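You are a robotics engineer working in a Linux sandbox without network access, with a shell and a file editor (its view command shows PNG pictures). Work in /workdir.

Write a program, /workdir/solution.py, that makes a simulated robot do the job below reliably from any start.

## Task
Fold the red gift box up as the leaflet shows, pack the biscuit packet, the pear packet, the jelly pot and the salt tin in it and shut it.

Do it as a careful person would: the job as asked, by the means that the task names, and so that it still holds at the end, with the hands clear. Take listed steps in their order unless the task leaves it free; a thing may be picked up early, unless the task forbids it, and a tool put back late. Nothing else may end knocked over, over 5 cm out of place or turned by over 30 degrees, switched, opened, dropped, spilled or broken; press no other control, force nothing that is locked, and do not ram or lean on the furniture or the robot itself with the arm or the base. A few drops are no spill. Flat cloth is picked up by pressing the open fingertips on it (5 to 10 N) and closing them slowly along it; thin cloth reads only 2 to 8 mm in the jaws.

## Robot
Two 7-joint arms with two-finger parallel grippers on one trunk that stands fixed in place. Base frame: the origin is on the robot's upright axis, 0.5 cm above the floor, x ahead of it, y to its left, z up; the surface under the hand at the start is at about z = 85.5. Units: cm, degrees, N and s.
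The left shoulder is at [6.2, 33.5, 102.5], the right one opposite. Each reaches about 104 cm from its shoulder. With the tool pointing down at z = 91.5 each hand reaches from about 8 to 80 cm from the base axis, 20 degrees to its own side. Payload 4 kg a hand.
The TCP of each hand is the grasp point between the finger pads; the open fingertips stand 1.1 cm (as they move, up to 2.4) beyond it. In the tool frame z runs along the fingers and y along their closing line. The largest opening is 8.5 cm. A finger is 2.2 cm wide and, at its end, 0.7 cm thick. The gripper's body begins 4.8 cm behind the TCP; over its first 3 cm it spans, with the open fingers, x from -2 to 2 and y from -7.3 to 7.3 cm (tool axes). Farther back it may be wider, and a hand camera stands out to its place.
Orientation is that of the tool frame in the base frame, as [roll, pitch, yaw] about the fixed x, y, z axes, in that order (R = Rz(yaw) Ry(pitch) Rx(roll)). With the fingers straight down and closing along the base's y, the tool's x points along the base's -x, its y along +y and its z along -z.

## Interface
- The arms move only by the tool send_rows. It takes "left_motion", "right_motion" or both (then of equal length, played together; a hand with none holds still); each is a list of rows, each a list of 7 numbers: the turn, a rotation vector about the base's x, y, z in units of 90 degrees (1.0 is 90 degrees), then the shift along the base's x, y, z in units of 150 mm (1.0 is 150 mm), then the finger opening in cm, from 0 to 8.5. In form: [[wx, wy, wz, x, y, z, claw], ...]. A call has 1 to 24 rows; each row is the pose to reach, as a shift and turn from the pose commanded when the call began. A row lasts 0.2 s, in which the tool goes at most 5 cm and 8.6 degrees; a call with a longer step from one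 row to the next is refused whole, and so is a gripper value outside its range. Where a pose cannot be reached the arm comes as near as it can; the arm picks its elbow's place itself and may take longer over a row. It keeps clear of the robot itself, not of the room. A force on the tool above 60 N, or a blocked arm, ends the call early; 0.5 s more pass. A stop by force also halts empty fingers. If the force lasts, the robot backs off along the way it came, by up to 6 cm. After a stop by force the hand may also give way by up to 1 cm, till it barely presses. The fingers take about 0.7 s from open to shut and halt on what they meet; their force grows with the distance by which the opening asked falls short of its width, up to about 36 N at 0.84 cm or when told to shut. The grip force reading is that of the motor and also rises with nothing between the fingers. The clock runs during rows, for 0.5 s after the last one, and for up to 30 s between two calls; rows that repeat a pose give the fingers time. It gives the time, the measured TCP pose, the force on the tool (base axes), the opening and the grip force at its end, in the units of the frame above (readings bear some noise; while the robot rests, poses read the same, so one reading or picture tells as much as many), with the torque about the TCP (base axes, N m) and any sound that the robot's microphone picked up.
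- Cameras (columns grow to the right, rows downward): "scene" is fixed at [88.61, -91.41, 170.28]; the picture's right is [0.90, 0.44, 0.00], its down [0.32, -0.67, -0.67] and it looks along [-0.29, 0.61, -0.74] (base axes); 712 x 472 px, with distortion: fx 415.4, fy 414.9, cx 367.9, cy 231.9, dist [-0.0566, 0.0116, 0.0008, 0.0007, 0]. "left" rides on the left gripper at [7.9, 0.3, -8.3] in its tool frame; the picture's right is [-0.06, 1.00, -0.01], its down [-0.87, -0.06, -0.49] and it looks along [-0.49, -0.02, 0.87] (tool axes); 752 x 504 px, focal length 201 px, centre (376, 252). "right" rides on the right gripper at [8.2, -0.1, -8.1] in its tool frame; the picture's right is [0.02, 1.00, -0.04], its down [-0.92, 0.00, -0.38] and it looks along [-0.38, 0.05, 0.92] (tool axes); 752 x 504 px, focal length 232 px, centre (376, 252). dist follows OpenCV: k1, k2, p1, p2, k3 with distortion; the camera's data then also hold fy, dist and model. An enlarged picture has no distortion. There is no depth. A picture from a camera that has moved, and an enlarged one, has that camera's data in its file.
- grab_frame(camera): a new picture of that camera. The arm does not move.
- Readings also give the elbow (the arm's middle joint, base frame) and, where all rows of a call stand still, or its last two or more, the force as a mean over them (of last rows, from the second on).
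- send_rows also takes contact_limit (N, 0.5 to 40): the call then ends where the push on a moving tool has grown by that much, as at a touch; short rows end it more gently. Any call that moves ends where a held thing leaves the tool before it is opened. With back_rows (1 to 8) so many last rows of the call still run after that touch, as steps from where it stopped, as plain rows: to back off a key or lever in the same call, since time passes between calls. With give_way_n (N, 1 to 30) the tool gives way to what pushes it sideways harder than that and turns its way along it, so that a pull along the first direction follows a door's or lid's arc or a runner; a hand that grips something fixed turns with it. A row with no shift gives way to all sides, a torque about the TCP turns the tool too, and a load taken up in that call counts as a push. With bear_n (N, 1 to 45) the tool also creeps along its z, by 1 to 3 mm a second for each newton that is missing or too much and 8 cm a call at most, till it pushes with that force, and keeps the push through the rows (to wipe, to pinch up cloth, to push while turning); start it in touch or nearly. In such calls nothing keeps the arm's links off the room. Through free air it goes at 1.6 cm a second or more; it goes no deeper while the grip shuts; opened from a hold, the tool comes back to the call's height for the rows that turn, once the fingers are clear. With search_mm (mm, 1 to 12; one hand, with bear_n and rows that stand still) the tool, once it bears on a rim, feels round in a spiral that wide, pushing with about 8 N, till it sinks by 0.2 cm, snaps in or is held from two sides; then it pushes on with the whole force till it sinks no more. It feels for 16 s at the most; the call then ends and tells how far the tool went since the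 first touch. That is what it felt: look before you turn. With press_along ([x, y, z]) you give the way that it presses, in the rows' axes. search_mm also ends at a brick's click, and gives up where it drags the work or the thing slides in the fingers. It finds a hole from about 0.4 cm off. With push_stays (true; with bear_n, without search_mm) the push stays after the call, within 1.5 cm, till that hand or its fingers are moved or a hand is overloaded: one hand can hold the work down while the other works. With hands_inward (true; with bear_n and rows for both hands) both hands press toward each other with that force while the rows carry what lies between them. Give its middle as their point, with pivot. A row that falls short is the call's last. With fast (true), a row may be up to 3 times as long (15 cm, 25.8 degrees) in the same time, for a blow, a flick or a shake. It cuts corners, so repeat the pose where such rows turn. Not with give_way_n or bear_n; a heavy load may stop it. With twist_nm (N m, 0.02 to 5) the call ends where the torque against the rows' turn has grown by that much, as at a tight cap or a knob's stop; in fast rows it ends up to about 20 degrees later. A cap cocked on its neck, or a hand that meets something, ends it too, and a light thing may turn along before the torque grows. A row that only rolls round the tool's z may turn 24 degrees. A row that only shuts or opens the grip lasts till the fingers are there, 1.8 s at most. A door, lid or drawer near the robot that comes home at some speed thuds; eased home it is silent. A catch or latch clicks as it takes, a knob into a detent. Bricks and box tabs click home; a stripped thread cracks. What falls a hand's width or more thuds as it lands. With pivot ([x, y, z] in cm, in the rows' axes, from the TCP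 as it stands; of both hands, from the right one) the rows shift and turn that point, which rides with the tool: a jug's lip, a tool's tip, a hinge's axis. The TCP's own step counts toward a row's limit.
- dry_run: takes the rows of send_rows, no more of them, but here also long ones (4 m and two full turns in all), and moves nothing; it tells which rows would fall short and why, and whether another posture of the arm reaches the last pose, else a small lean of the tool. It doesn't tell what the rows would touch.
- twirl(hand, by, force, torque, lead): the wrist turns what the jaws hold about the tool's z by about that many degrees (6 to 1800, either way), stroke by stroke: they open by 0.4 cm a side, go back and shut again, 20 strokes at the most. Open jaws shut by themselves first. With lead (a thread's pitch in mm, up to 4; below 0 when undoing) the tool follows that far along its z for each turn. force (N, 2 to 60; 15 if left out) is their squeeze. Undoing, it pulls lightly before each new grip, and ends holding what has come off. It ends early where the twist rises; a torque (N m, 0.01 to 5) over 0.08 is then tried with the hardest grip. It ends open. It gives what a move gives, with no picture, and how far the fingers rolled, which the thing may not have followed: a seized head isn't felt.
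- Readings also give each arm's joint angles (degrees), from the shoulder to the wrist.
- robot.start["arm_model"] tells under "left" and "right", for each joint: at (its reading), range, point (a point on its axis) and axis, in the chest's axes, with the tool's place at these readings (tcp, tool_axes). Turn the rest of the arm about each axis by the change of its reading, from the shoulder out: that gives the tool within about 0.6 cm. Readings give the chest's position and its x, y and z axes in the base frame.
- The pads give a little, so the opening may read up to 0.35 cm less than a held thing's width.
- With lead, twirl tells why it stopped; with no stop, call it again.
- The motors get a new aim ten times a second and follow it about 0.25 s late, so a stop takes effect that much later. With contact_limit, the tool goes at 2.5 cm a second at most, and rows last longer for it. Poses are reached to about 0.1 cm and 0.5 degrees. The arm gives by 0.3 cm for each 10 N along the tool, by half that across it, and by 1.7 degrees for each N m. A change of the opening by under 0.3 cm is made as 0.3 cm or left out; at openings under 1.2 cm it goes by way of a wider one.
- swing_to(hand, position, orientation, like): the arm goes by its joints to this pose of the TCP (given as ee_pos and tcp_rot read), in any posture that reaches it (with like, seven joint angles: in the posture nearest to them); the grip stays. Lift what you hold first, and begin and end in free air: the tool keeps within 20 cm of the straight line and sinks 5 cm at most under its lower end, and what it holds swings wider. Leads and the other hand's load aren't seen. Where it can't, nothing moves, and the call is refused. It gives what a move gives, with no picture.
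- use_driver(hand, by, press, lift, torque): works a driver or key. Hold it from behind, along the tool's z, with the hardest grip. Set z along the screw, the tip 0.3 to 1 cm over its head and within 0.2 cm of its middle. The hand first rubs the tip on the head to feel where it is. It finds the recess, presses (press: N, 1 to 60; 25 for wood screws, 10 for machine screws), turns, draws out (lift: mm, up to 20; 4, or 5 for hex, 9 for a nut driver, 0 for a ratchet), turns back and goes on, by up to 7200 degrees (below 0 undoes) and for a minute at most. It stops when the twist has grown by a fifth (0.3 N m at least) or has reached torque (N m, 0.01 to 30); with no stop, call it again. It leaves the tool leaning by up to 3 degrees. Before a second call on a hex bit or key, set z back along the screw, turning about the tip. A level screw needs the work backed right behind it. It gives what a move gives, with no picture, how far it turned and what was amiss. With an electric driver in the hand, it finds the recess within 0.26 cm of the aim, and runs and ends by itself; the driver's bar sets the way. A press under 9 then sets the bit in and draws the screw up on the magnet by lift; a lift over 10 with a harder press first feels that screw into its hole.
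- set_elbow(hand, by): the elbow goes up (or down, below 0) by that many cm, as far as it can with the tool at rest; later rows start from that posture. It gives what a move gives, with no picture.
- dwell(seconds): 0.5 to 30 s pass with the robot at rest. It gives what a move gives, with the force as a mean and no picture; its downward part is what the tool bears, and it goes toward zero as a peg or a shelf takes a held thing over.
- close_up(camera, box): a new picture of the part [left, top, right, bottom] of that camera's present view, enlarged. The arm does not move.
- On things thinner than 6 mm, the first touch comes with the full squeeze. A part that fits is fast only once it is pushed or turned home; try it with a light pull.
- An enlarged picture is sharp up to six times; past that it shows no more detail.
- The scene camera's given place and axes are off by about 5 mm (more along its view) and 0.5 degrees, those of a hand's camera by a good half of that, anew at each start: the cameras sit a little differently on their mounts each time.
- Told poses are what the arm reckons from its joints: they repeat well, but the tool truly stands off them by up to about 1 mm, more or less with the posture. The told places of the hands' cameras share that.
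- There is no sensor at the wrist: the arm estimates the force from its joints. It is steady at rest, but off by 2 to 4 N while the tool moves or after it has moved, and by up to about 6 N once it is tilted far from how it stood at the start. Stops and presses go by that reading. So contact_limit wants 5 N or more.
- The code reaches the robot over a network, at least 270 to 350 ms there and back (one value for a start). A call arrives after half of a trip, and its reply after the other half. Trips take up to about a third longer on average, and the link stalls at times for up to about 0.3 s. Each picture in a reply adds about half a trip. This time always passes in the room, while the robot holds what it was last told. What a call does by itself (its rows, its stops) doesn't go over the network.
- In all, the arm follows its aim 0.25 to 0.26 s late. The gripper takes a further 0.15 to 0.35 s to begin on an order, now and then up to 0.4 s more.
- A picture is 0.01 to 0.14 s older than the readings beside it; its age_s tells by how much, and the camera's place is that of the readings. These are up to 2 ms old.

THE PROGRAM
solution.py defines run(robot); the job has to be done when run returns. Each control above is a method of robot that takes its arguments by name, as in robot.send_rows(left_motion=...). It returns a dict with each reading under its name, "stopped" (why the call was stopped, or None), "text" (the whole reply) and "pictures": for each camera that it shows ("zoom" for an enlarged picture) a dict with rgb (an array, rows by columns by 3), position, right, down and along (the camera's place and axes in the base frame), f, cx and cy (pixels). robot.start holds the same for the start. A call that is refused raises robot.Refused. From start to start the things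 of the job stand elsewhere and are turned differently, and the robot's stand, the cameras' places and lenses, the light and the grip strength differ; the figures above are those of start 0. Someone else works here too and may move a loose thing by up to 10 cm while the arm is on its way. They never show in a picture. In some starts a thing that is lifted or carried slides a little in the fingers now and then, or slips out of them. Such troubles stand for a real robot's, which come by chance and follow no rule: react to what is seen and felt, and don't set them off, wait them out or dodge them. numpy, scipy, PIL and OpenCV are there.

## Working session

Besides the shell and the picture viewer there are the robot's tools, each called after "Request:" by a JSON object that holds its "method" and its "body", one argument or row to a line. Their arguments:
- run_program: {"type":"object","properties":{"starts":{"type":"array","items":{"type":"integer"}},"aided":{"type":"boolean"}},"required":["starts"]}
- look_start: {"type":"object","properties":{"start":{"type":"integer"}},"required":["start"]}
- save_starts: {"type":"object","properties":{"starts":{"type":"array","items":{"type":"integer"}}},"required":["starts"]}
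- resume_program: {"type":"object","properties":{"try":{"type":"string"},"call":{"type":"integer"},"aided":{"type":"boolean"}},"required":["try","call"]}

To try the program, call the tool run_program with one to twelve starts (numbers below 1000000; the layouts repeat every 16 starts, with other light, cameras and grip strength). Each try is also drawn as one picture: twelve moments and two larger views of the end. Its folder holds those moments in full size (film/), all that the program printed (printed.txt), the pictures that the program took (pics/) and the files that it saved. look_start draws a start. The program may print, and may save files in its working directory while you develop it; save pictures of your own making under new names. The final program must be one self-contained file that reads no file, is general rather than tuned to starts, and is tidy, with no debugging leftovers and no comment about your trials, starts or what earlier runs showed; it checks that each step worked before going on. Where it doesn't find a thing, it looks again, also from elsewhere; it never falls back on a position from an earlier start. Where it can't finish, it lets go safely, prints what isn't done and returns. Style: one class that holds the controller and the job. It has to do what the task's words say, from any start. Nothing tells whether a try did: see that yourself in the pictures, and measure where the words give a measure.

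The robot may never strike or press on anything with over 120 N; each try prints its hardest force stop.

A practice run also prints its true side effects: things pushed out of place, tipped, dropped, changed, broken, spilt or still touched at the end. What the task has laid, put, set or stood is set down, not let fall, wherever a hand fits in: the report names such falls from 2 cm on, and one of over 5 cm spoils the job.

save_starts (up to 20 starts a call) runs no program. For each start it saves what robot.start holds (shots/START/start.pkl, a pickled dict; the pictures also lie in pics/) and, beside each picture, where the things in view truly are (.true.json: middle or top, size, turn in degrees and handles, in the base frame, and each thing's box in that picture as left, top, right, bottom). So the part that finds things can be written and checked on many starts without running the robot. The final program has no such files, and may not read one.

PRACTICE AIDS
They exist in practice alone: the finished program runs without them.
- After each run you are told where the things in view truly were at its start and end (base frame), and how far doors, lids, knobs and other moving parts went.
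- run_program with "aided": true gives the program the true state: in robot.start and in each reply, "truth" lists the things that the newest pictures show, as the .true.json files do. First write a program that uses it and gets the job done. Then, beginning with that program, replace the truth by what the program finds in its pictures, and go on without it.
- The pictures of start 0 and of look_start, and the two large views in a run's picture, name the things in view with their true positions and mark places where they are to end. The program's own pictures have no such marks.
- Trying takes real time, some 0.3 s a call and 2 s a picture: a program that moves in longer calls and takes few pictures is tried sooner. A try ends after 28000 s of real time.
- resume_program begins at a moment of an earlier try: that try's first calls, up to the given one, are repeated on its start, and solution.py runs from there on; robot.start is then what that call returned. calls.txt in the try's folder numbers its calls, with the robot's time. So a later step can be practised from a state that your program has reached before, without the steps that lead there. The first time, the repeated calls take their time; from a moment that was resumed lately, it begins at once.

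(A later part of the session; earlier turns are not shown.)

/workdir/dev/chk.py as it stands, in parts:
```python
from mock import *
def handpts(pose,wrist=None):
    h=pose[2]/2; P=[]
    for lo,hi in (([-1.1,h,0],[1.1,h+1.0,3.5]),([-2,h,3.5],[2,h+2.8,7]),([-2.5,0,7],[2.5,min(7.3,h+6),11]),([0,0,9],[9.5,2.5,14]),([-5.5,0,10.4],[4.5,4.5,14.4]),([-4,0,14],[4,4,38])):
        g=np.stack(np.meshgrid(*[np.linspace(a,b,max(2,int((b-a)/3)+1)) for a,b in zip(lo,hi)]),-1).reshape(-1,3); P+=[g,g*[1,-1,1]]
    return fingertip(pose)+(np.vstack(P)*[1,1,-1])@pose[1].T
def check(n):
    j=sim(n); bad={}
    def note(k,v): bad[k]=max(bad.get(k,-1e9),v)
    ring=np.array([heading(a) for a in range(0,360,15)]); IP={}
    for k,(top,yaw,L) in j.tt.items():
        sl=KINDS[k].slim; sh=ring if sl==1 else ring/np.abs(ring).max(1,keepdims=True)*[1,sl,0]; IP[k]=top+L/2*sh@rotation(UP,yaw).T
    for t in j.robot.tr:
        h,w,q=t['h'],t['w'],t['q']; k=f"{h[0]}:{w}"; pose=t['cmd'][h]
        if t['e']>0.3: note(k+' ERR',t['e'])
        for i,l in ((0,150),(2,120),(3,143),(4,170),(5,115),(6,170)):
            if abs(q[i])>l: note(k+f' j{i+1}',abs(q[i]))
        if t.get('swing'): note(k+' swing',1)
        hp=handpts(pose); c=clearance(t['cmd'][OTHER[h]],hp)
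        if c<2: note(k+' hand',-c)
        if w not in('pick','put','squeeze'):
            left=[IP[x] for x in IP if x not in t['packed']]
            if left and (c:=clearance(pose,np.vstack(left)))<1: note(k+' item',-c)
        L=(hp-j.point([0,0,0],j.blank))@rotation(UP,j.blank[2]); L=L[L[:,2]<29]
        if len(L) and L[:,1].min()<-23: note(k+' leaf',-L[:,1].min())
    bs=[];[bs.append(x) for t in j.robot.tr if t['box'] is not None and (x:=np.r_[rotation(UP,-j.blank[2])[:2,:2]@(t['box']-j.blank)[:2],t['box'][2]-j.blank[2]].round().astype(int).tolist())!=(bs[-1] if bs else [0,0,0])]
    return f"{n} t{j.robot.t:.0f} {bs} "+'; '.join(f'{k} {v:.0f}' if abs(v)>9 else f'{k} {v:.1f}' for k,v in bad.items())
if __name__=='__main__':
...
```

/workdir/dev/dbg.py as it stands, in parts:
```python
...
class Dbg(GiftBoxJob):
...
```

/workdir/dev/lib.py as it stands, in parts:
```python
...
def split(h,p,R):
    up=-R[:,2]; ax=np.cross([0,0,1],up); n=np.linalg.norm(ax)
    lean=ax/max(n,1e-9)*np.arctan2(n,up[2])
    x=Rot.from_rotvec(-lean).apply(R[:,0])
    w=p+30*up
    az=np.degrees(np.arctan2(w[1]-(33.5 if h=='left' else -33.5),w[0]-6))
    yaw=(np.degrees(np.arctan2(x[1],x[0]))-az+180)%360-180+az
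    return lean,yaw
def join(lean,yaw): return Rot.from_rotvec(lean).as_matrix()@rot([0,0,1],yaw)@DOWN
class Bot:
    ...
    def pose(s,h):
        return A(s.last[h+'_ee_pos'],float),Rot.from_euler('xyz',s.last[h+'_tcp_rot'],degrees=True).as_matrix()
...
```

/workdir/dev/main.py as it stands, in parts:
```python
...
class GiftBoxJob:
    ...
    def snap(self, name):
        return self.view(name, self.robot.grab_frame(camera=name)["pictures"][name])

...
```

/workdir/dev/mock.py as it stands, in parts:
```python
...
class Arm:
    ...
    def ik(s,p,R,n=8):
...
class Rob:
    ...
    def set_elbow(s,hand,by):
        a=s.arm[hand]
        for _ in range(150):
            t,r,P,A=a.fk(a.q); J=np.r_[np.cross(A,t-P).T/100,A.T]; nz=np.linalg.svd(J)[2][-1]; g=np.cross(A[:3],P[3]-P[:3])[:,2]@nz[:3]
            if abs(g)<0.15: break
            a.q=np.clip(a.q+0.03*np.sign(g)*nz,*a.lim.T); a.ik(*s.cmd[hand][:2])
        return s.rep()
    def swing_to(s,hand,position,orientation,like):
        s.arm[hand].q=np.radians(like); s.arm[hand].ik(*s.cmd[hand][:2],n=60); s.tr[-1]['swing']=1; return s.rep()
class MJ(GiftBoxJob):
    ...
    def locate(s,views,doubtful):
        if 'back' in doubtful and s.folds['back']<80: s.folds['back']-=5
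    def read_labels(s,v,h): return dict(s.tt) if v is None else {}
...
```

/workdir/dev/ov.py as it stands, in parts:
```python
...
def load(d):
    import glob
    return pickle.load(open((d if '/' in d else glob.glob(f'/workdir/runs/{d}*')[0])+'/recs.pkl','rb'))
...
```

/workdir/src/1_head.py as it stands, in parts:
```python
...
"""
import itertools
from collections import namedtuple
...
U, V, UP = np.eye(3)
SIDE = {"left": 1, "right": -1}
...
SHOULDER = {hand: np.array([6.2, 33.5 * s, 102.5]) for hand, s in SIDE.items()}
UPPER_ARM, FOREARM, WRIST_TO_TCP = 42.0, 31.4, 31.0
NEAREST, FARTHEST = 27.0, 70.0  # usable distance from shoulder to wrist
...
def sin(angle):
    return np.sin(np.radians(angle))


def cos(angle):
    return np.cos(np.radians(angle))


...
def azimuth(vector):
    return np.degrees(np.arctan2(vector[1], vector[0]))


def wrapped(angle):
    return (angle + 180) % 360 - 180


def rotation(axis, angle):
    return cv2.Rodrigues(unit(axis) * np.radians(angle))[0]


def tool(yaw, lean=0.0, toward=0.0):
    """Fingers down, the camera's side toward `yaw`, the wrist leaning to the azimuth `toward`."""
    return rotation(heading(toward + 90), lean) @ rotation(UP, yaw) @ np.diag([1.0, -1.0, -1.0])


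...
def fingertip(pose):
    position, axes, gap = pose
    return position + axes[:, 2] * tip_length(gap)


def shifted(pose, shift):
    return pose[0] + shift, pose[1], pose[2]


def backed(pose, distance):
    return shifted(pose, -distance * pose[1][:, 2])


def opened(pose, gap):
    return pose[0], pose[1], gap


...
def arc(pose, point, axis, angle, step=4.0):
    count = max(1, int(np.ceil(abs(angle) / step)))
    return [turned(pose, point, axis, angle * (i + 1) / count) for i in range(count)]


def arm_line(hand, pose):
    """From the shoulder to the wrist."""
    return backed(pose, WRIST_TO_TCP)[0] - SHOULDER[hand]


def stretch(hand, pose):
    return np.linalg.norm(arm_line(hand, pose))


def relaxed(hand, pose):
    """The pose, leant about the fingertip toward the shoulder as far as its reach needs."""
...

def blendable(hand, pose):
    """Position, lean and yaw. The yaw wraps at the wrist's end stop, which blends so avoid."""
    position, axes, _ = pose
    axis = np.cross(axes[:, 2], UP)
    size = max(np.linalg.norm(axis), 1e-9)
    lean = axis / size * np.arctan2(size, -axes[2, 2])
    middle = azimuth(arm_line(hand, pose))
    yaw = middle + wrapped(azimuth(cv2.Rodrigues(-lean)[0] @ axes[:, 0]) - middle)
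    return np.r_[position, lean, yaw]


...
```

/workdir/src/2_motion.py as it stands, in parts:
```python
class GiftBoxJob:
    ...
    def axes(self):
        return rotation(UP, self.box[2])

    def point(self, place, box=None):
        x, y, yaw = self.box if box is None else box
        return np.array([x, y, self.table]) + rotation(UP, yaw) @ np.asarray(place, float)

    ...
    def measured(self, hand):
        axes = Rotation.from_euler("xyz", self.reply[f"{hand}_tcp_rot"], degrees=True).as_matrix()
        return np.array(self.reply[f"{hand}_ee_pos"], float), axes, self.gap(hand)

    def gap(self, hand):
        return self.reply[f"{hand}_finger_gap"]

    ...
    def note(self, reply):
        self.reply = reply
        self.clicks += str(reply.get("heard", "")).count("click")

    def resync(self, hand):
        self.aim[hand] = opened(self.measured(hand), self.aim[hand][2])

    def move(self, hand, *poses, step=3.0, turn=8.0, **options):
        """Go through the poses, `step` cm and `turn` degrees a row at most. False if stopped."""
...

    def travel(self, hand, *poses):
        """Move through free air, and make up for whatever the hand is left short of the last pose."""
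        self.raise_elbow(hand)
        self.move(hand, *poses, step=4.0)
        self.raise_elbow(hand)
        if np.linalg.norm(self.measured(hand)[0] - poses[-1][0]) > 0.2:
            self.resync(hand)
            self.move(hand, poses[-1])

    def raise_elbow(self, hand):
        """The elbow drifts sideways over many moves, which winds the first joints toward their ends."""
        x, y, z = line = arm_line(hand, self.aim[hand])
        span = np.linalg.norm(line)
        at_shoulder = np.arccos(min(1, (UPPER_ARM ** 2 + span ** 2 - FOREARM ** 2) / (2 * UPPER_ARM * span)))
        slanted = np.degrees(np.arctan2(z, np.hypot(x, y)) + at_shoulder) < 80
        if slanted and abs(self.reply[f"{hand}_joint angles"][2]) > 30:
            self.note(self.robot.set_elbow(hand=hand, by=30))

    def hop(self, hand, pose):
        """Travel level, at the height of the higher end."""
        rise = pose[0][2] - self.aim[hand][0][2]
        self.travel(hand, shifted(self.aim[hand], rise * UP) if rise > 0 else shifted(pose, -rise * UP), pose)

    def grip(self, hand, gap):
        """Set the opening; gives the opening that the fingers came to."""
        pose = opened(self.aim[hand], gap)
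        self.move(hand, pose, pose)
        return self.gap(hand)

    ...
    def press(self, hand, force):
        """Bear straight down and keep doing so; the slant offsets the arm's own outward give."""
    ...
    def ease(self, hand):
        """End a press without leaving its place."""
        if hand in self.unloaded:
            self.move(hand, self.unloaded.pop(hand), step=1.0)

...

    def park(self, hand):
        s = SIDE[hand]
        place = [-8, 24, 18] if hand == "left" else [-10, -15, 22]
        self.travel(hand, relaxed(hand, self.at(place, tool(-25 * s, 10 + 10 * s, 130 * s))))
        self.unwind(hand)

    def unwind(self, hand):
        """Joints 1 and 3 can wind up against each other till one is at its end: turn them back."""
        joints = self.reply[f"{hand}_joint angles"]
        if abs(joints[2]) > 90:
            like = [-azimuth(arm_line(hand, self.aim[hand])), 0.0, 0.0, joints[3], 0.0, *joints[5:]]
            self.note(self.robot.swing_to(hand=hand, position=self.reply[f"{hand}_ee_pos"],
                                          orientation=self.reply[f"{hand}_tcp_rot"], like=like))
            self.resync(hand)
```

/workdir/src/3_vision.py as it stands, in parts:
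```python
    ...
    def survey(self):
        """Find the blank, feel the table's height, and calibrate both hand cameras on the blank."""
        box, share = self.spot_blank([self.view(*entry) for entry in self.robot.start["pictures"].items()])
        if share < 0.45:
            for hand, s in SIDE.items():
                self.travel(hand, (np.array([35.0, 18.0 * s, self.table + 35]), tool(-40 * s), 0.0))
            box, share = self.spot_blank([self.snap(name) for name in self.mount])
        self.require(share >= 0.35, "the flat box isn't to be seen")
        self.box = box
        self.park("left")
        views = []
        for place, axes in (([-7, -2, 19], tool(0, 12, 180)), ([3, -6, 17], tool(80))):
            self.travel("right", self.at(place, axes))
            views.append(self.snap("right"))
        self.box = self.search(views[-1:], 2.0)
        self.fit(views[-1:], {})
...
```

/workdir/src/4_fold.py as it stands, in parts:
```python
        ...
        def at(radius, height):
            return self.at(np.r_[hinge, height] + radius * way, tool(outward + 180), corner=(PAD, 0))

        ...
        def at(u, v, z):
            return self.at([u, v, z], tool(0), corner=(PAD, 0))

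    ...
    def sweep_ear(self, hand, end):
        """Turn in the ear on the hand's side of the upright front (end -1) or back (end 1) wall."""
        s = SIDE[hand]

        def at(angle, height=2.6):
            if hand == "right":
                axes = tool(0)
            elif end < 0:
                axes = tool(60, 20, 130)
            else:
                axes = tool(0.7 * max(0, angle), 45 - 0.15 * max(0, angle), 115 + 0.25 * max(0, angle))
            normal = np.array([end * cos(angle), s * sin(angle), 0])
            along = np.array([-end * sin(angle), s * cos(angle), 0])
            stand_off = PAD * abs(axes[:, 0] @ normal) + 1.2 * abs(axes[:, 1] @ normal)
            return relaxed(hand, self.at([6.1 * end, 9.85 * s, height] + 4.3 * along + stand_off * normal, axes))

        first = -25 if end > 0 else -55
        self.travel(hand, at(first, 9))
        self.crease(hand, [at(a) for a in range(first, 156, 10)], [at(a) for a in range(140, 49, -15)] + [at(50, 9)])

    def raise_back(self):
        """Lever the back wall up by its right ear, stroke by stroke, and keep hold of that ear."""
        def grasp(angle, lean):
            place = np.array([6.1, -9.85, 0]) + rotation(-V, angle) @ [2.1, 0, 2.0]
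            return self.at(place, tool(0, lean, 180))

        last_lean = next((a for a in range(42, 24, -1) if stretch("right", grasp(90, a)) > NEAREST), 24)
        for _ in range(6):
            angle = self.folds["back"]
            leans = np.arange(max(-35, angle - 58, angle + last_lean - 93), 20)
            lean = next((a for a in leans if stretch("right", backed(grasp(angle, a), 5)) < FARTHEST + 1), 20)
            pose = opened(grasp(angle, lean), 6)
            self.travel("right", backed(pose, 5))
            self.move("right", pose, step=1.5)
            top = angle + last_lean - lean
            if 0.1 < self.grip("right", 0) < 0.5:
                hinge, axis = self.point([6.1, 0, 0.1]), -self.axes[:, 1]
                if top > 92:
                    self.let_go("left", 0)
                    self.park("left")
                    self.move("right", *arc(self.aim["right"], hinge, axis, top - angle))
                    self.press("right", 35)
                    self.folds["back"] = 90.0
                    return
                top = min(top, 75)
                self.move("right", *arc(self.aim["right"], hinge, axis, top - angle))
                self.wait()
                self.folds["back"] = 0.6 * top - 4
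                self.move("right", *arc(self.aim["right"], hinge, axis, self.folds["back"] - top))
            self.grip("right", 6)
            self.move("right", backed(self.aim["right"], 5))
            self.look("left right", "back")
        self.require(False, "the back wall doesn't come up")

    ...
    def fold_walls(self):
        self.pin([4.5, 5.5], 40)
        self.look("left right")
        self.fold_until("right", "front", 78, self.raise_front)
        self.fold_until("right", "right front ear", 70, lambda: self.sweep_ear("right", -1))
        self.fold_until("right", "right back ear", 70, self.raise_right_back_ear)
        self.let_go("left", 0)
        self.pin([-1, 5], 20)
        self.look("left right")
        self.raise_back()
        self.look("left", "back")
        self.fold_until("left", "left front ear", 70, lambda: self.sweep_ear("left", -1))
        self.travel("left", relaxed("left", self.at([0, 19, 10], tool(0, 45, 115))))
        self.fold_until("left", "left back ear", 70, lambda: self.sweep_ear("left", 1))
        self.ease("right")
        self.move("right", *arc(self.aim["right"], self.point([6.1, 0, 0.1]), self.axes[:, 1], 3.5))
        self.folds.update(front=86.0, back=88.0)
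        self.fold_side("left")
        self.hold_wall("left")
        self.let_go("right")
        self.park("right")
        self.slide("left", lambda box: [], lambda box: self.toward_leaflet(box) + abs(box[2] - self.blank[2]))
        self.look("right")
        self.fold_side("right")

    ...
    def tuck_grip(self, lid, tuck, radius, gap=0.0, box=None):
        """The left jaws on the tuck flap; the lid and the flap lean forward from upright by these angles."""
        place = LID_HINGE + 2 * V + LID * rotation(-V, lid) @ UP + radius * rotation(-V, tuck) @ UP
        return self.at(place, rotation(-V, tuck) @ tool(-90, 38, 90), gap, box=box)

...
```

```bash
cd /workdir && python3 - <<'EOF'
p='src/4_fold.py'; s=open(p).read()
s=s.replace('range(42, 24, -1) if stretch("right", grasp(90, a)) > NEAREST), 24)','range(42, 32, -1) if stretch("right", grasp(90, a)) > NEAREST + 1), 32)')
s=s.replace("for _ in range(6):\n            angle = self.folds","for _ in range(7):\n            angle = self.folds")
s=s.replace("max(-35, angle - 58, angle + last_lean - 93)","max(-35, angle + last_lean - 89.5)")
s=s.replace('''                if top > 92:''','''                if top > 86:''')
s=s.replace('''                    self.move("right", *arc(self.aim["right"], hinge, axis, top - angle))
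                    self.press("right", 35)
                    self.folds["back"] = 90.0
                    return
                top = min(top, 75)
''','''                    self.move("right", *arc(self.aim["right"], hinge, axis, 89.5 - angle))
                    self.press("right", 35)
                    self.folds["back"] = 88.5
                    return
''')
s=s.replace("0.6 * top - 4","0.6 * top - 7")
s=s.replace('''        self.ease("right")
        self.move("right", *arc(self.aim["right"], self.point([6.1, 0, 0.1]), self.axes[:, 1], 3.5))
        self.folds.update(front=86.0, back=88.0)
''','''        self.folds["front"] = 86.0
''')
s=s.replace("self.travel(hand, at(first, 9))","self.travel(hand, backed(at(first), 8))")
open(p,'w').write(s)
EOF
./build; cd dev; sed -i "s/s.folds\['back'\]-=5/s.folds['back']-=2/" mock.py; OMP_NUM_THREADS=1 python3 chk.py 2>&1 | tail -20
```

```text
0 t715 [[0,11,0],[0,2,0]] r:pry hand 0.1; r:raise_front hand 0.8; r:pry leaf 23; l:sweep_ear item 0.2; l:raise_side item -0.0; l:roll_side item -0.2; r:raise_side leaf 42; r:roll_side leaf 36; l:fold_tuck j7 175; l:put hand 0.6; l:spread_packets hand -1.1; l:tuck_in hand -0.9; r:tuck_in hand -1.2; l:press_lid hand 0.5; l:lid_angle hand -0.7
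1 t726 [[0,11,0],[1,11,15],[3,7,15]] r:pry hand 0.1; r:raise_front hand 0.8; r:pry leaf 23; r:raise_side j4 145; r:raise_side ERR 0.5; l:raise_side item -0.8; r:park j3 154; r:park j1 153; r:park swing 1.0; r:raise_side leaf 42; r:roll_side leaf 36; r:roll_side j4 145; r:park j5 175; r:fold_wing j5 175; r:fold_wing j7 175; r:fold_wing j3 158; r:fold_wing ERR 8.1; r:fold_wing j6 117; r:hold_wall j3 155; r:hold_wall j6 117; r:park j7 175; l:put hand 0.7; l:spread_packets hand -1.2; r:lower_lid ERR 19; r:lower_lid j1 175; r:lower_lid j3 175; r:lower_lid j5 175; r:lower_lid j7 175; r:tuck_in ERR 13; r:tuck_in j1 156; r:tuck_in j3 175; r:tuck_in j5 175; l:tuck_in hand -0.9; r:tuck_in hand -1.2; l:press_lid hand 0.5; l:lid_angle hand -0.7
2 t723 [[0,11,0],[1,11,-5],[3,2,-30]] r:pry hand 0.1; r:raise_front hand 0.8; r:pry leaf 23; l:sweep_ear item -0.4; l:raise_side item -1.0; l:roll_side item -0.8; r:raise_side leaf 42; r:raise_side j3 174; r:roll_side j3 175; r:roll_side leaf 36; r:roll_side j1 175; r:let_go j1 172; r:let_go j3 142; r:seat_tabs j1 163; r:seat_tabs j3 131; r:park j1 163; r:park j3 154; r:park swing 1.0; l:fold_tuck j7 175; l:put hand 0.6; l:spread_packets hand -1.2; l:tuck_in hand -0.9; r:tuck_in hand -1.2; l:press_lid hand 0.5; l:lid_angle hand -0.7
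3 t726 [[0,11,0],[0,11,40],[0,11,-5]] r:pry hand 0.2; r:raise_front hand 1.1; r:pry leaf 23; r:raise_side j4 145; r:raise_side ERR 0.8; r:park j5 175; r:raise_side j5 175; r:raise_side leaf 42; r:raise_side j7 175; r:roll_side leaf 36; r:roll_side j4 145; r:roll_side ERR 3.0; r:roll_side j6 117; r:roll_side j1 158; r:let_go j1 172; r:let_go j6 117; r:seat_tabs j1 175; r:seat_tabs j6 116; r:seat_tabs j3 143; r:let_go j3 139; r:park j1 175; r:park j3 158; r:park ERR 10; r:park swing 1.0; r:fold_wing j5 174; r:fold_wing j7 175; r:fold_wing j3 158; r:fold_wing ERR 8.1; r:fold_wing j6 117; r:hold_wall j3 156; r:hold_wall j6 116; r:park j6 117; l:put hand 0.6; l:spread_packets hand -1.2; r:lower_lid j5 175; r:lower_lid ERR 1.9; l:tuck_in hand -0.9; r:tuck_in hand -1.2; l:press_lid hand 0.5; l:lid_angle hand -0.7
4 t747 [[0,11,0],[-1,11,-5],[1,11,20],[-3,11,-20]] r:pry hand 0.1; r:raise_front hand 0.8; r:pry leaf 23; r:raise_side leaf 42; r:roll_side leaf 36; r:fold_wing leaf 23; l:put hand 0.9; l:spread_packets hand -0.8; l:tuck_in hand -0.9; r:tuck_in hand -1.2; l:press_lid hand 0.5; l:lid_angle hand -0.7
5 t767 [[2,11,0],[1,11,-5],[0,4,-10]] r:pry hand 0.1; r:raise_front hand 0.8; r:pry leaf 23; l:sweep_ear item 0.4; l:sweep_ear hand -1.3; l:raise_side item -0.9; l:roll_side j7 175; l:roll_side item -0.2; l:roll_side ERR 29; l:roll_side j3 135; l:roll_side j6 117; l:let_go ERR 29; l:let_go j3 158; l:let_go j6 117; l:let_go j7 175; l:seat_tabs ERR 29; l:seat_tabs j3 144; l:seat_tabs j6 117; l:seat_tabs j7 175; l:hold_wall ERR 31; l:hold_wall j3 147; l:hold_wall j6 117; l:hold_wall j7 175; l:slide ERR 32; l:slide j3 156; l:slide j6 117; l:slide j7 175; r:raise_side leaf 42; l:raise_side ERR 12; l:raise_side j3 155; l:raise_side j6 117; l:raise_side j7 175; r:roll_side leaf 36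; r:fold_wing leaf 23; l:park j3 147; l:park j6 117; l:park j7 172; l:park swing 1.0; l:sight_things j5 175; l:sight_things j7 175; l:pick j5 175; l:pick j7 175; l:pick ERR 20; l:squeeze ERR 20; l:squeeze j5 175; l:squeeze j7 175; l:put ERR 34; l:put j5 175; l:put j7 175; l:put j3 148; l:check ERR 25; l:check j3 143; l:check j6 117; l:check j7 175; l:pick j3 139; l:pick j6 117; l:squeeze j3 135; l:squeeze j6 117; l:put j6 117; l:put hand 0.6; l:spread_packets ERR 27; l:spread_packets j3 121; l:spread_packets j7 175; l:spread_packets hand -1.2; l:lid_angle j7 175; l:tuck_in ERR 21; l:tuck_in j3 121; l:tuck_in j7 175; l:tuck_in hand -0.9; r:tuck_in hand -1.2; l:lid_angle ERR 16; l:press_lid ERR 20; l:press_lid j7 175; l:press_lid hand 0.5; l:lid_angle hand -0.7
6 t730 [[1,11,0],[0,4,-5]] l:survey j1 175; l:survey j3 146; l:pin j1 175; l:pin j3 146; r:pry hand 0.1; r:raise_front hand 0.8; r:pry leaf 23; l:let_go j1 175; l:let_go j3 144; l:park j1 174; l:park j3 146; l:park swing 1.0; r:raise_side leaf 42; r:raise_side j1 172; r:raise_side j3 175; r:roll_side j1 175; r:roll_side j3 175; r:roll_side leaf 36; r:let_go j1 173; r:seat_tabs j1 175; r:park j1 172; r:park swing 1.0; l:fold_tuck j7 175; l:fold_tuck ERR 2.2; l:sight_things j3 121; l:put hand 0.6; l:spread_packets hand -1.2; l:tuck_in hand -0.9; r:tuck_in hand -1.2; l:press_lid hand 0.5; l:lid_angle hand -0.7
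7 t756 [[1,11,0],[-2,3,-5]] l:park j7 175; l:park j6 117; l:park ERR 27; l:park j1 175; l:park j4 145; l:survey ERR 33; l:survey j1 175; l:survey j4 145; l:survey j6 117; l:survey j7 175; l:survey j3 146; l:survey j5 172; l:pin j1 175; l:pin j3 146; r:pry hand 0.1; r:raise_front hand 0.8; r:pry leaf 23; l:let_go j1 175; l:let_go j3 144; l:park j3 175; l:park j5 175; l:sweep_ear j5 175; l:sweep_ear j7 175; l:check j7 175; l:check j5 171; l:sweep_ear item -0.9; l:raise_side j7 175; l:raise_side ERR 39; l:raise_side j5 175; l:roll_side ERR 34; l:roll_side j5 175; l:roll_side j7 175; l:let_go j5 175; l:seat_tabs j5 175; l:hold_wall j5 175; l:slide j5 173; r:raise_side leaf 42; r:roll_side leaf 36; l:park swing 1.0; l:fold_wing j7 175; l:fold_wing j3 164; l:fold_wing j6 117; l:fold_wing ERR 17; l:fold_tuck ERR 27; l:fold_tuck j3 157; l:fold_tuck j6 117; l:fold_tuck j7 175; l:put hand 0.7; l:spread_packets hand -1.2; l:tuck_in hand -0.9; r:tuck_in hand -1.2; l:press_lid hand 0.5; l:lid_angle hand -0.7
8 t721 [[2,11,0],[1,11,0],[2,11,0],[2,9,-5]] r:pry hand 0.1; r:raise_front hand 0.8; r:pry leaf 23; r:raise_side leaf 42; r:roll_side leaf 36; l:put hand 0.6; l:spread_packets hand -1.2; l:tuck_in hand -0.9; r:tuck_in hand -1.2; l:press_lid hand 0.5; l:lid_angle hand -0.7
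9 t719 [[0,11,0],[1,4,0]] r:pry hand 0.1; r:raise_front hand 0.8; r:pry leaf 23; l:sweep_ear item -0.3; l:roll_side item -0.3; r:park swing 1.0; r:raise_side leaf 42; r:roll_side leaf 36; l:put hand 0.6; l:spread_packets hand -1.2; l:tuck_in hand -0.9; r:tuck_in hand -1.2; l:press_lid hand 0.5; l:lid_angle hand -0.7
10 t722 [[0,11,0],[0,11,40],[-1,8,30]] r:pry hand 0.4; r:raise_front hand 0.9; r:pry leaf 23; r:raise_side j4 145; r:raise_side ERR 0.4; r:park j3 148; r:park j1 151; r:park swing 1.0; r:raise_side leaf 42; r:roll_side leaf 36; l:put hand 0.6; l:spread_packets hand -1.2; l:tuck_in hand -0.9; r:tuck_in hand -1.2; l:press_lid hand 0.5; l:lid_angle hand -0.7
11 t739 [[2,11,0],[1,11,-10],[1,11,0],[5,10,-40]] r:pry hand 0.1; r:raise_front hand 0.8; r:pry leaf 23; l:let_go ERR 0.3; r:raise_side leaf 42; r:roll_side leaf 36; r:fold_wing leaf 24; r:let_go j3 125; r:park j3 139; r:park swing 1.0; l:put hand 0.6; l:spread_packets hand -1.3; l:tuck_in hand -0.9; r:tuck_in hand -1.2; l:press_lid hand 0.5; l:lid_angle hand -0.7
12 t746 [[1,11,0],[3,4,0]] r:pry hand 0.1; r:raise_front hand 0.8; r:pry leaf 23; r:raise_back ERR 0.4; r:raise_back j6 117; l:raise_side j5 175; l:raise_side j7 175; l:raise_side ERR 2.1; l:raise_side j3 148; l:roll_side j3 130; l:roll_side j5 175; r:raise_side leaf 42; r:roll_side leaf 36; r:park swing 1.0; l:park j5 175; l:fold_wing j5 175; l:fold_wing j7 175; l:fold_wing ERR 18; l:fold_wing j1 174; l:fold_wing j6 117; l:fold_tuck ERR 12; l:fold_tuck j1 175; l:fold_tuck j6 117; l:fold_tuck j7 175; l:sight_things ERR 3.0; l:sight_things j1 155; l:sight_things j7 175; l:put j1 175; l:put ERR 38; l:check ERR 31; l:check j1 175; l:pick j1 175; l:pick j3 146; l:squeeze j1 175; l:put hand 0.6; l:spread_packets ERR 35; l:spread_packets j1 175; l:spread_packets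 hand -1.3; l:pick ERR 1.5; l:squeeze ERR 1.5; l:squeeze j3 145; l:put j3 144; l:lid_angle j1 175; l:lid_angle j5 175; l:tuck_in j5 174; l:tuck_in j1 175; l:tuck_in ERR 19; l:tuck_in hand -0.9; r:tuck_in hand -1.2; l:lid_angle ERR 7.3; l:press_lid j5 174; l:press_lid j1 175; l:press_lid ERR 18; l:press_lid hand 0.5; l:lid_angle hand -0.7
13 t716 [[0,11,0],[1,11,20],[-4,7,-10]] r:pry hand 0.1; r:raise_front hand 0.8; r:pry leaf 23; r:park swing 1.0; r:raise_side leaf 42; r:roll_side leaf 36; l:put hand 0.7; l:spread_packets hand -1.2; l:tuck_in hand -0.9; r:tuck_in hand -1.2; l:press_lid hand 0.5; l:lid_angle hand -0.7
14 t738 [[0,11,0],[-1,9,40],[-3,11,-20]] r:pry hand 0.1; r:raise_front hand -0.2; r:pry leaf 23; r:park j3 125; r:park swing 1.0; r:raise_side leaf 42; r:roll_side leaf 36; l:put hand 0.6; l:spread_packets hand -1.3; l:spread_packets ERR 0.7; l:spread_packets j3 137; l:check j3 141; l:check j6 116; l:lid_angle ERR 8.2; l:lid_angle j3 156; l:lid_angle j5 175; l:tuck_in ERR 5.7; l:tuck_in j3 168; l:tuck_in j5 175; l:tuck_in j6 117; l:tuck_in hand -0.9; r:tuck_in hand -1.2; l:lid_angle j6 117; l:press_lid ERR 1.5; l:press_lid j3 144; l:press_lid j5 175; l:press_lid hand 0.5; l:press_lid j6 117; l:lid_angle hand -0.7
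15 t760 [[1,11,0],[1,11,-10],[0,11,-5],[-2,6,-30]] r:pry hand 0.1; r:raise_front hand 0.8; r:pry leaf 23; r:raise_side leaf 42; r:roll_side leaf 36; r:fold_wing leaf 24; l:put hand 0.6; l:spread_packets hand -1.2; l:tuck_in hand -0.9; r:tuck_in hand -1.2; l:press_lid hand 0.5; l:lid_angle hand -0.7
```

```bash
cd /workdir && python3 - <<'EOF'
p='src/1_head.py'; s=open(p).read()
s=s.replace('''def blendable(''','''def pose_of(hand, joints, gap=0.0):
    position, axes = SHOULDER[hand], np.eye(3)
    for angle, axis, length in zip(joints, (-UP, V, UP, V, UP, V, UP), (0, 0, UPPER_ARM, 0, FOREARM, 0, WRIST_TO_TCP)):
        axes = axes @ rotation(axis, angle)
        position = position + length * axes[:, 2]
    return position, axes * [-1, -1, 1], gap


def posture(hand, pose):
    """Joint angles for the pose: the elbow up, and the wrist as far from its end stops as can be."""
    line, span = arm_line(hand, pose), stretch(hand, pose)
    elbow = np.degrees(np.arccos(min(1, (span ** 2 - UPPER_ARM ** 2 - FOREARM ** 2) / (2 * UPPER_ARM * FOREARM))))
    lift = np.degrees(np.arccos(line[2] / span)) - azimuth([UPPER_ARM + FOREARM * cos(elbow), FOREARM * sin(elbow)])
    arm = [-azimuth(line), lift, 0.0, elbow]
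    forearm = rotation(UP, azimuth(line)) @ rotation(V, lift + elbow)
    a, b, c = Rotation.from_matrix(forearm.T @ pose[1] * [-1, -1, 1]).as_euler("ZYZ", degrees=True)
    wrists = (a, b, c), (wrapped(a + 180), -b, wrapped(c + 180))
    return np.r_[arm, min(wrists, key=lambda wrist: max(1.25 * abs(wrist[0]), abs(wrist[2])))]


def blendable(''')
open(p,'w').write(s)
EOF
cat > dev/x1.py <<'EOF'

def run(robot):
    j=Dbg(robot); j.box=j.tb[:3].copy(); j.table=j.tb[3]-0.1
    def sw(h,pose,like=None):
        like=posture(h,pose) if like is None else like; t=j.reply['clock']
        try: j.note(robot.swing_to(hand=h,position=pose[0].tolist(),orientation=Rotation.from_matrix(pose[1]).as_euler('xyz',degrees=True).tolist(),like=list(map(float,like))))
        except robot.Refused as e: print(h,'REFUSED',str(e)[:200]); return
        j.aim[h]=opened(pose,j.aim[h][2])
        print(h,np.round(like).astype(int),np.round(j.reply[h+'_joint angles']).astype(int),round(j.reply['clock']-t,1),np.linalg.norm(j.measured(h)[0]-pose[0]).round(2),np.linalg.norm(pose_of(h,j.reply[h+'_joint angles'])[0]-pose[0]).round(2),[l[:120] for l in j.reply['text'].split('\n') if not l.startswith(('left_','right_','clock','chest'))])
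    sw('left',j.at([-8,24,18],tool(-25,20,130))); j.grip('left',0)
    sw('right',j.at([-7,-2,19],tool(0,12,180))); j.grip('right',0)
    sw('right',j.at([-12,5,8],tool(0)))
    sw('left',j.at([4.5,5,7],tool(90,35,90)))
    sw('left',j.at([4.5,5,2],tool(90,35,90)))
    sw('left',j.at([1,24,9],rotation(V,-10)@tool(-90,45,90)))
    sw('right',j.at([-2,-10,10],tool(0,30,180)))
    q=np.array(j.reply['right_joint angles']); q2=np.r_[q[:4],wrapped(q[4]+180),-q[5],wrapped(q[6]+180)]
    sw('right',j.aim['right'],q2)
    sw('right',j.aim['right'],q+[40,0,40,0,0,0,0])
    t=j.reply['clock']; j.note(robot.set_elbow(hand='right',by=30)); print(j.reply['right_joint angles'],j.reply['clock']-t)
EOF
./build dev/x1.py
```

```text
(no output)
```

Request:
{"method": "run_program", "body": {
  "starts": [7,3],
  "aided": true
}}

```text
start 7: the program ran to its end; ended at 67 s after 12 calls; force stops 0; side effects: none; picture: runs/043_start7/film.png
truly, at the start (base frame, cm): red gift box middle [52.4, -7.1, 86.3], turned -86.0 degrees; biscuit packet middle [54.4, 29.0, 88.6], turned -18.0 degrees; red gift box inside top [52.8, -7.0, 86.4], turned -86.0 degrees; pear packet middle [57.4, 21.7, 88.6], turned 163.0 degrees; jelly pot middle [45.0, 28.7, 88.9], turned -169.0 degrees; salt tin middle [46.9, 21.4, 88.7], turned -116.0 degrees; raclette cheese slice middle [40.6, 47.4, 87.0]; cheese plate middle [44.4, 47.6, 86.6], turned 93.0 degrees; raclette cheese slice middle [48.2, 47.8, 87.0]; serving board middle [51.1, 24.2, 86.8], turned -77.0 degrees; red gift box front wall middle [43.5, -7.6, 86.3], turned to 0.0 degrees (shut 90.0, open 0.0); red gift box right front ear middle [44.4, -20.1, 86.3], turned to -0.0 degrees (shut 90.0, open 0.0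); raclette pan middle [59.2, 45.5, 87.3], turned 3.0 degrees; red gift box left front ear middle [42.8, 4.9, 86.3], turned to -0.0 degrees (shut 90.0, open 0.0); red gift box right outer wall middle [53.3, -20.0, 86.3], turned to 0.0 degrees (shut 90.0, open 0.0); red gift box left inner wall middle [51.2, 12.1, 86.3], turned to 0.0 degrees (shut 90.0, open 0.0)
truly, at the end (base frame, cm): red gift box middle [52.4, -7.1, 86.3], turned -86.0 degrees; biscuit packet middle [54.4, 29.0, 88.6], turned -18.0 degrees; red gift box inside top [52.8, -7.0, 86.4], turned -86.0 degrees; pear packet middle [57.4, 21.7, 88.6], turned 163.0 degrees; jelly pot middle [45.0, 28.7, 88.9], turned -169.0 degrees; salt tin middle [46.9, 21.4, 88.7], turned -116.0 degrees; serving board middle [51.1, 24.2, 86.8], turned -77.0 degrees; red gift box left inner wall middle [51.2, 12.1, 86.3], turned to 0.0 degrees (shut 90.0, open 0.0); red gift box right outer wall middle [53.3, -20.0, 86.3], turned to 0.0 degrees (shut 90.0, open 0.0); red gift box right front ear middle [44.4, -20.1, 86.3], turned to -0.0 degrees (shut 90.0, open 0.0); red gift box right wall top middle [53.5, -23.2, 86.3], turned to 0.0 degrees (shut 90.0, open 0.0); red gift box left wall top middle [51.4, 9.0, 86.3], turned to 0.0 degrees (shut 90.0, open 0.0); red gift box right inner wall middle [53.7, -26.2, 86.3], turned to 0.0 degrees (shut 90.0, open 0.0); red gift box left outer wall middle [51.6, 5.9, 86.3], turned to 0.0 degrees (shut 90.0, open 0.0); red gift box front wall middle [43.5, -7.6, 86.3], turned to 0.0 degrees (shut 90.0, open 0.0); red gift box right back ear middle [62.1, -19.0, 86.3], turned to 0.0 degrees (shut 90.0, open 0.0)
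truly, parts that move: red gift box front wall turns from 90 (shut) to 0 (open) degrees: 0 at the start, 0 to 0 on the way, 0 at the end; red gift box right front ear turns from 90 (shut) to 0 (open) degrees: -0 at the start, -0 to -0 on the way, -0 at the end; red gift box left front ear turns from 90 (shut) to 0 (open) degrees: -0 at the start, -0 to -0 on the way, -0 at the end; red gift box right outer wall turns from 90 (shut) to 0 (open) degrees: 0 at the start, 0 to 0 on the way, 0 at the end; red gift box left inner wall turns from 90 (shut) to 0 (open) degrees: 0 at the start, 0 to 0 on the way, 0 at the end; red gift box left wall top turns from 90 (shut) to 0 (open) degrees: 0 at the start, 0 to 0 on the way, 0 at the end; red gift box left outer wall turns from 90 (shut) to 0 (open) degrees: 0 at the start, 0 to 0 on the way, 0 at the end; red gift box left back ear turns from 90 (shut) to 0 (open) degrees: 0 at the start, 0 to 0 on the way, 0 at the end
left [ 17   0   0 107 -11  56   8] [ 30   0  14 107 -11  56   9] 7.8 0.02 0.77 []
right [-36  13   0  88  -7  70  34] [ 33  12  -2  88   7  69 -34] 9.8 0.05 47.18 []
right [-42  24   0  91   0  65  38] [ 38  24  -6  91   3  65 -40] 1.6 0.07 60.55 []
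left [ 18  36   0  85 -42  53 -88] [ 17  36   0  85 -42  53 -87] 5.8 0.08 0.7 []
left [ 18  40   0  88 -46  48 -82] [ 17  40   0  88 -46  48 -81] 1.4 0.02 0.63 []
left [-10  25   0 109 -57  58 137] [-10  26   0 109 -56  59 137] 11.9 0.02 0.64 []
right [-28   9   0 117 -26  28  45] [ 48  10  24 118  15  26 -33] 2.9 0.08 31.52 []
right [  48   10   24  118 -165  -26  147] [  43    9   19  118 -162  -26  144] 10.1 0.07 31.66 []
right [ 88  10  64 118  15  26 -33] [ 70  12  51 119  -1  25 -17] 10.2 0.03 31.1 []
[69.7, 11.7, 50.9, 118.8, -1.4, 24.8, -16.6] 1.0999999999999943

start 3: the program ran to its end; ended at 71 s after 12 calls; force stops 0; side effects: none; picture: runs/043_start3/film.png
truly, at the start (base frame, cm): red gift box middle [46.1, -26.4, 85.3], turned -127.0 degrees; biscuit packet middle [48.1, 15.7, 87.7], turned 84.0 degrees; red gift box inside top [46.4, -26.6, 85.4], turned -127.0 degrees; pear packet middle [40.2, 18.8, 87.7], turned -20.0 degrees; jelly pot middle [40.8, 8.8, 88.0], turned 2.0 degrees; salt tin middle [47.2, 7.8, 87.7], turned 45.0 degrees; red gift box front wall middle [38.9, -20.9, 85.3], turned to 0.0 degrees (shut 90.0, open 0.0); red gift box left front ear middle [46.6, -11.0, 85.3], turned to -0.0 degrees (shut 90.0, open 0.0); red gift box left outer wall middle [53.9, -16.0, 85.3], turned to 0.0 degrees (shut 90.0, open 0.0); red gift box right front ear middle [31.4, -31.0, 85.3], turned to -0.0 degrees (shut 90.0, open 0.0); red gift box left wall top middle [55.8, -13.5, 85.3], turned to 0.0 degrees (shut 90.0, open 0.0); red gift box back wall middle [53.2, -31.8, 85.3], turned to -0.0 degrees (shut 90.0, open 0.0); red gift box right outer wall middle [38.2, -36.7, 85.3], turned to 0.0 degrees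 (shut 90.0, open 0.0); red gift box left inner wall middle [57.7, -11.0, 85.3], turned to 0.0 degrees (shut 90.0, open 0.0); red gift box left back ear middle [60.7, -21.7, 85.3], turned to 0.0 degrees (shut 90.0, open 0.0); red gift box right wall top middle [36.3, -39.2, 85.3], turned to 0.0 degrees (shut 90.0, open 0.0)
truly, at the end (base frame, cm): red gift box middle [46.1, -26.4, 85.3], turned -127.0 degrees; biscuit packet middle [48.1, 15.7, 87.7], turned 84.0 degrees; red gift box inside top [46.4, -26.6, 85.4], turned -127.0 degrees; pear packet middle [40.2, 18.8, 87.7], turned -20.0 degrees; jelly pot middle [40.8, 8.8, 88.0], turned 2.0 degrees; salt tin middle [47.2, 7.8, 87.7], turned 45.0 degrees; juice glass middle [61.8, -0.7, 89.6], turned 78.0 degrees; red gift box left inner wall middle [57.7, -11.0, 85.3], turned to 0.0 degrees (shut 90.0, open 0.0); red gift box right outer wall middle [38.2, -36.7, 85.3], turned to 0.0 degrees (shut 90.0, open 0.0); red gift box right front ear middle [31.4, -31.0, 85.3], turned to -0.0 degrees (shut 90.0, open 0.0); red gift box right wall top middle [36.3, -39.2, 85.3], turned to 0.0 degrees (shut 90.0, open 0.0); red gift box left wall top middle [55.8, -13.5, 85.3], turned to 0.0 degrees (shut 90.0, open 0.0); red gift box right inner wall middle [34.4, -41.7, 85.3], turned to 0.0 degrees (shut 90.0, open 0.0); red gift box left outer wall middle [53.9, -16.0, 85.3], turned to 0.0 degrees (shut 90.0, open 0.0); red gift box front wall middle [38.9, -20.9, 85.3], turned to 0.0 degrees (shut 90.0, open 0.0); red gift box right back ear middle [45.5, -41.7, 85.3], turned to 0.0 degrees (shut 90.0, open 0.0)
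truly, parts that move: red gift box front wall turns from 90 (shut) to 0 (open) degrees: 0 at the start, 0 to 0 on the way, 0 at the end; red gift box left front ear turns from 90 (shut) to 0 (open) degrees: -0 at the start, -0 to -0 on the way, -0 at the end; red gift box left outer wall turns from 90 (shut) to 0 (open) degrees: 0 at the start, 0 to 0 on the way, 0 at the end; red gift box right front ear turns from 90 (shut) to 0 (open) degrees: -0 at the start, -0 to -0 on the way, -0 at the end; red gift box left wall top turns from 90 (shut) to 0 (open) degrees: 0 at the start, 0 to 0 on the way, 0 at the end; red gift box back wall turns from 90 (shut) to 0 (open) degrees: -0 at the start, -0 to -0 on the way, -0 at the end; red gift box right outer wall turns from 90 (shut) to 0 (open) degrees: 0 at the start, 0 to 0 on the way, 0 at the end; red gift box left inner wall turns from 90 (shut) to 0 (open) degrees: 0 at the start, 0 to 0 on the way, 0 at the end
left [ 27  32   0  65 -18  74  38] [ 28  32   2  65 -19  74  40] 6.3 0.06 0.7 []
right [-27   1   0 104 -11  71  67] [-98 -49 -59 103 -42  92   2] 7.9 0.06 18.65 []
right [-29  16   0 106   0  59  66] [-103  -56  -77  104  -53   92   -4] 1.8 0.04 35.21 []
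left REFUSED it found no way there; nothing moved
left [ 37  81   0   0 -35  98 -95] [ 37  76   5   9 -40  94 -91] 8.0 0.03 0.66 []
left [ 17  64   0  32 -45  93 116] [ 15  64  -4  32 -42  93 115] 11.4 0.06 0.6 []
right [-29  -3   0 134 -41  44  94] [-90 -53 -58 133 -51  56  17] 2.9 0.09 1.39 []
right [ -90  -53  -58  133  129  -56 -163] [ -91  -54  -58  132  128  -57 -162] 13.7 0.03 1.41 []
right [-50 -53 -18 133 -51  56  17] [-85 -45 -62 132 -43  47   6] 13.2 0.07 1.31 []
[-83.4, -43.1, -63.6, 132.1, -41.1, 44.8, 3.5] 1.3000000000000114
```

```bash
cd /workdir; ls -l --time-style=full-iso runs/04[34]*/{solution.py,printed.txt} | cut -c30-
```

```text
1 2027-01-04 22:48:10.944483726 +0000 runs/043_start3/printed.txt
0 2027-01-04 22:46:46.073708555 +0000 runs/043_start3/solution.py
7 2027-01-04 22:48:01.607651913 +0000 runs/043_start7/printed.txt
0 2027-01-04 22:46:44.095658333 +0000 runs/043_start7/solution.py
```

```bash
cd /workdir && python3 - <<'EOF'
import pickle,numpy as np
m=pickle.load(open('shots/0/start.pkl','rb'))['arm_model']['right']; print(m['at'],np.round(m['axis'],2).tolist())
for s in range(17):
    st=pickle.load(open(f'shots/{s}/start.pkl','rb')); print(s,[(np.round(st[h+'_joint angles'])[[0,1,2,6]].astype(int).tolist(),np.round(st[h+'_ee_pos']).astype(int).tolist()) for h in ('left','right')]) if s in(1,2,6,7,16) else 0
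EOF
```

```text
[36.44, 9.25, -0.83, 76.09, 0.14, 94.62, 142.69] [[0.0, 0.0, 1.0], [-0.59, 0.8, 0.0], [-0.13, -0.1, -0.99], [-0.61, 0.8, 0.0], [-0.79, -0.6, -0.08], [-0.61, 0.8, -0.0], [-0.0, -0.0, 1.0]]
1 [([-28, 20, -68, 141], [42, 20, 112]), ([34, 7, -1, 145], [36, -12, 119])]
2 [([27, 6, -8, 145], [35, 13, 116]), ([130, -20, 87, 141], [40, -23, 118])]
6 [([61, 13, 87, -157], [40, 36, 119]), ([14, 21, -26, 142], [45, -10, 108])]
7 [([116, -33, 76, 146], [42, 35, 115]), ([35, 10, -4, 142], [36, -10, 119])]
16 [([124, -39, 77, 136], [44, 32, 109]), ([12, 21, -28, 141], [45, -11, 109])]
```

```bash
cd /workdir && python3 - <<'EOF'
p='src/2_motion.py'; s=open(p).read()
a=s.index("    def travel("); b=s.index("    def hop(")
s=s[:a]+'''    def travel(self, hand, *poses):
        """Move through free air. The fingertip goes straight; the hand turns so that no joint winds up."""
        path, last, joints = [], self.aim[hand], self.joints(hand)
        for pose in poses:
            goal = posture(hand, pose)
            for share in np.linspace(0, 1, 2 + int(np.abs(goal - joints).max() / 15))[1:-1]:
                between = pose_of(hand, joints + share * (goal - joints), pose[2])
                path.append(shifted(between, (1 - share) * fingertip(last) + share * fingertip(pose) - fingertip(between)))
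            path.append(pose)
            last, joints = pose, goal
        self.move(hand, *path, step=4.0)
        if abs(self.joints(hand)[2]) > 35 and joints[1] > 12:
            self.note(self.robot.set_elbow(hand=hand, by=30))
        if np.linalg.norm(self.measured(hand)[0] - last[0]) > 0.2:
            self.resync(hand)
            self.move(hand, last)

'''+s[b:]
a=s.index("    def park(")
s=s[:a]+'''    def park(self, hand):
        s = SIDE[hand]
        place = [-8, 24, 16] if hand == "left" else [-10, -15, 22]
        pose = relaxed(hand, self.at(place, tool(-25 * s, 25, 150 * s)))
        self.travel(hand, pose)
        self.unwind(hand, pose)

    def unwind(self, hand, pose):
        """Swing the arm to its usual posture for the pose, if it is far from that."""
        like = posture(hand, pose)
        if np.abs(like - self.joints(hand)).max() > 80:
            orientation = Rotation.from_matrix(pose[1]).as_euler("xyz", degrees=True)
            with contextlib.suppress(self.robot.Refused):
                self.note(self.robot.swing_to(hand=hand, position=pose[0].tolist(), orientation=orientation.tolist(),
                                              like=(like * JOINT_SIGNS[hand]).tolist()))
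                self.resync(hand)
'''
s=s.replace('''    def gap(self''','''    def joints(self, hand):
        return JOINT_SIGNS[hand] * self.reply[f"{hand}_joint angles"]

    def gap(self''')
open(p,'w').write(s)
p='src/1_head.py'; s=open(p).read()
s=s.replace("import itertools","import contextlib\nimport itertools").replace("UPPER_ARM, FOREARM, WRIST_TO_TCP =","JOINT_SIGNS = {hand: np.resize([s, 1], 7) for hand, s in SIDE.items()}\nUPPER_ARM, FOREARM, WRIST_TO_TCP =")
open(p,'w').write(s)
p='src/3_vision.py'; s=open(p).read()
s=s.replace('''        if share < 0.45:
            for hand, s in SIDE.items():
                self.travel(hand, (np.array([35.0, 18.0 * s, self.table + 35]), tool(-40 * s), 0.0))
''','''        for hand, s in SIDE.items():
            self.unwind(hand, (np.array([40.0, 5 + 18 * s, 115]), tool(-25 * s), 0.0))
        if share < 0.45:
''')
open(p,'w').write(s)
p='src/4_fold.py'; s=open(p).read()
s=s.replace("rotation(-V, tuck) @ tool(-90, 38, 90)","rotation(-V, tuck) @ tool(90, 38, 90)")
open(p,'w').write(s)
p='dev/mock.py'; s=open(p).read()
s=s.replace("s.arm[hand].q=np.radians(like); s.arm[hand].ik(*s.cmd[hand][:2],n=60); s.tr[-1]['swing']=1; return","s.cmd[hand]=(np.array(position),Rotation.from_euler('xyz',orientation,degrees=True).as_matrix(),s.cmd[hand][2]); s.t+=8; s.arm[hand].q=np.radians(like); s.arm[hand].ik(*s.cmd[hand][:2],n=60); (s.tr or [{}])[-1]['swing']=1; return")
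s=s.replace("if abs(g)<0.15: break","if abs(g)<1.5: break")
open(p,'w').write(s)
p='dev/chk.py'; s=open(p).read()
s=s.replace('''    return f"{n} t''','''    if KIN:
        g={}
        for k,v in bad.items():
            if k.split()[1] not in('hand','item','leaf'): g.setdefault(k.split()[0],[]).append(k.split()[1]+(f'={v:.1f}' if 'ERR' in k else ''))
        return f"{n} t{j.robot.t:.0f} "+' '.join(k+'('+','.join(v)+')' for k,v in list(g.items())[:6])
    bad={k:v for k,v in bad.items() if k.split()[1] in('hand','item','leaf') and k not in SKIP}
    return f"{n} t''').replace("def handpts","import os\nKIN=os.environ.get('KIN','1')=='1'; SKIP=os.environ.get('SKIP','').split(','); Arm.W=np.array(eval(os.environ.get('W','[1]*7')),float)\ndef handpts")
open(p,'w').write(s)
EOF
./build; cd dev; export OMP_NUM_THREADS=1; python3 chk.py 2>&1 | tail -20
```

```text
0 t764 r:park(swing) r:lower_lid(j1,j3) r:tuck_in(j1,j3)
1 t779 r:raise_side(j4,ERR=7.0,j1,j7,j3) r:park(j3,swing) r:roll_side(j1,j4,ERR=0.4) r:seat_tabs(j3) r:let_go(j3)
2 t778 r:park(swing,j1,j3) r:fold_wing(j3) r:hold_wall(j3,j1) r:slide(j1,j3) r:let_go(j1,j3)
3 t791 r:raise_side(j4,ERR=7.3,j1,j7) r:park(j4,ERR=10.0,j5,j7,j6,swing,j3) r:roll_side(j1,j4,ERR=1.4) r:seat_tabs(j3) r:let_go(j3)
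4 t788 r:park(j3,swing)
5 t792 l:raise_side(j5) l:roll_side(j7,ERR=28.7,j3,j6) l:let_go(ERR=29.0,j3,j6,j7) l:seat_tabs(ERR=11.7,j3,j6,j7) r:park(swing)
6 t818 r:park(swing) l:fold_wing(j1,j3) l:fold_tuck(j1,j3) l:sight_things(j1,j3) l:pick(j1,j3) l:squeeze(j1,j3)
7 t774 
8 t773 r:park(swing)
9 t765 r:park(j3,swing)
10 t787 r:raise_side(j4,ERR=5.7,j5) r:park(j3,swing,j1) r:roll_side(j5,ERR=8.1,j4,j6,j1) r:let_go(j1,j6,j3) r:seat_tabs(j1,j3)
11 t796 r:let_go(j3) r:park(j3,swing)
12 t759 r:raise_back(j6,ERR=0.5)
13 t770 r:park(j3,swing)
14 t789 r:park(j3,swing) l:spread_packets(ERR=0.7) l:lid_angle(ERR=3.3,j3,j5,j6) r:lower_lid(j1,j3) r:tuck_in(j1,j3) l:tuck_in(ERR=11.2,j3,j5,j6)
15 t791 
```

```bash
cd /workdir/dev && cat > sweep.py <<'EOF'
from chk import *
def proj_scene(p,pts):
    R=np.array([p['right'],p['down'],p['along']]); X=(pts-p['position'])@R.T
    return cv2.projectPoints(X,np.zeros(3),np.zeros(3),np.array([[p['f'],0,p['cx']],[0,p.get('fy',p['f']),p['cy']],[0,0,1.]]),np.array(p.get('dist',[0]*5),float))[0][:,0]
ims=[]
for n in eval(sys.argv[1]):
    j=MJ(n); j.box=j.tb; st=j.robot.start
    for cam in ('scene','right'):
        p=st['pictures'][cam]; im=np.array(p['rgb'],np.uint8).copy()
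        for u in range(-20,31,10):
            for v in (-20,-30,-40,-50):
                q=proj_scene(p,j.point([u,v,0])[None])[0]; cv2.circle(im,(int(q[0]),int(q[1])),3 if u==0 else 2,(0,0,255) if u else (0,200,0),-1)
        im=im[130:430,100:480] if cam=='scene' else im[0:300,372:752]
        cv2.putText(im,str(n),(5,20),0,0.7,(0,0,255),2); ims.append(im)
cv2.imwrite('../pics/m.png',np.vstack([np.hstack(ims[i:i+4]) for i in range(0,len(ims),4)])[...,::-1])
EOF
python3 sweep.py '[0,1,2,3,10,14]'
```

```text
(no output)
```

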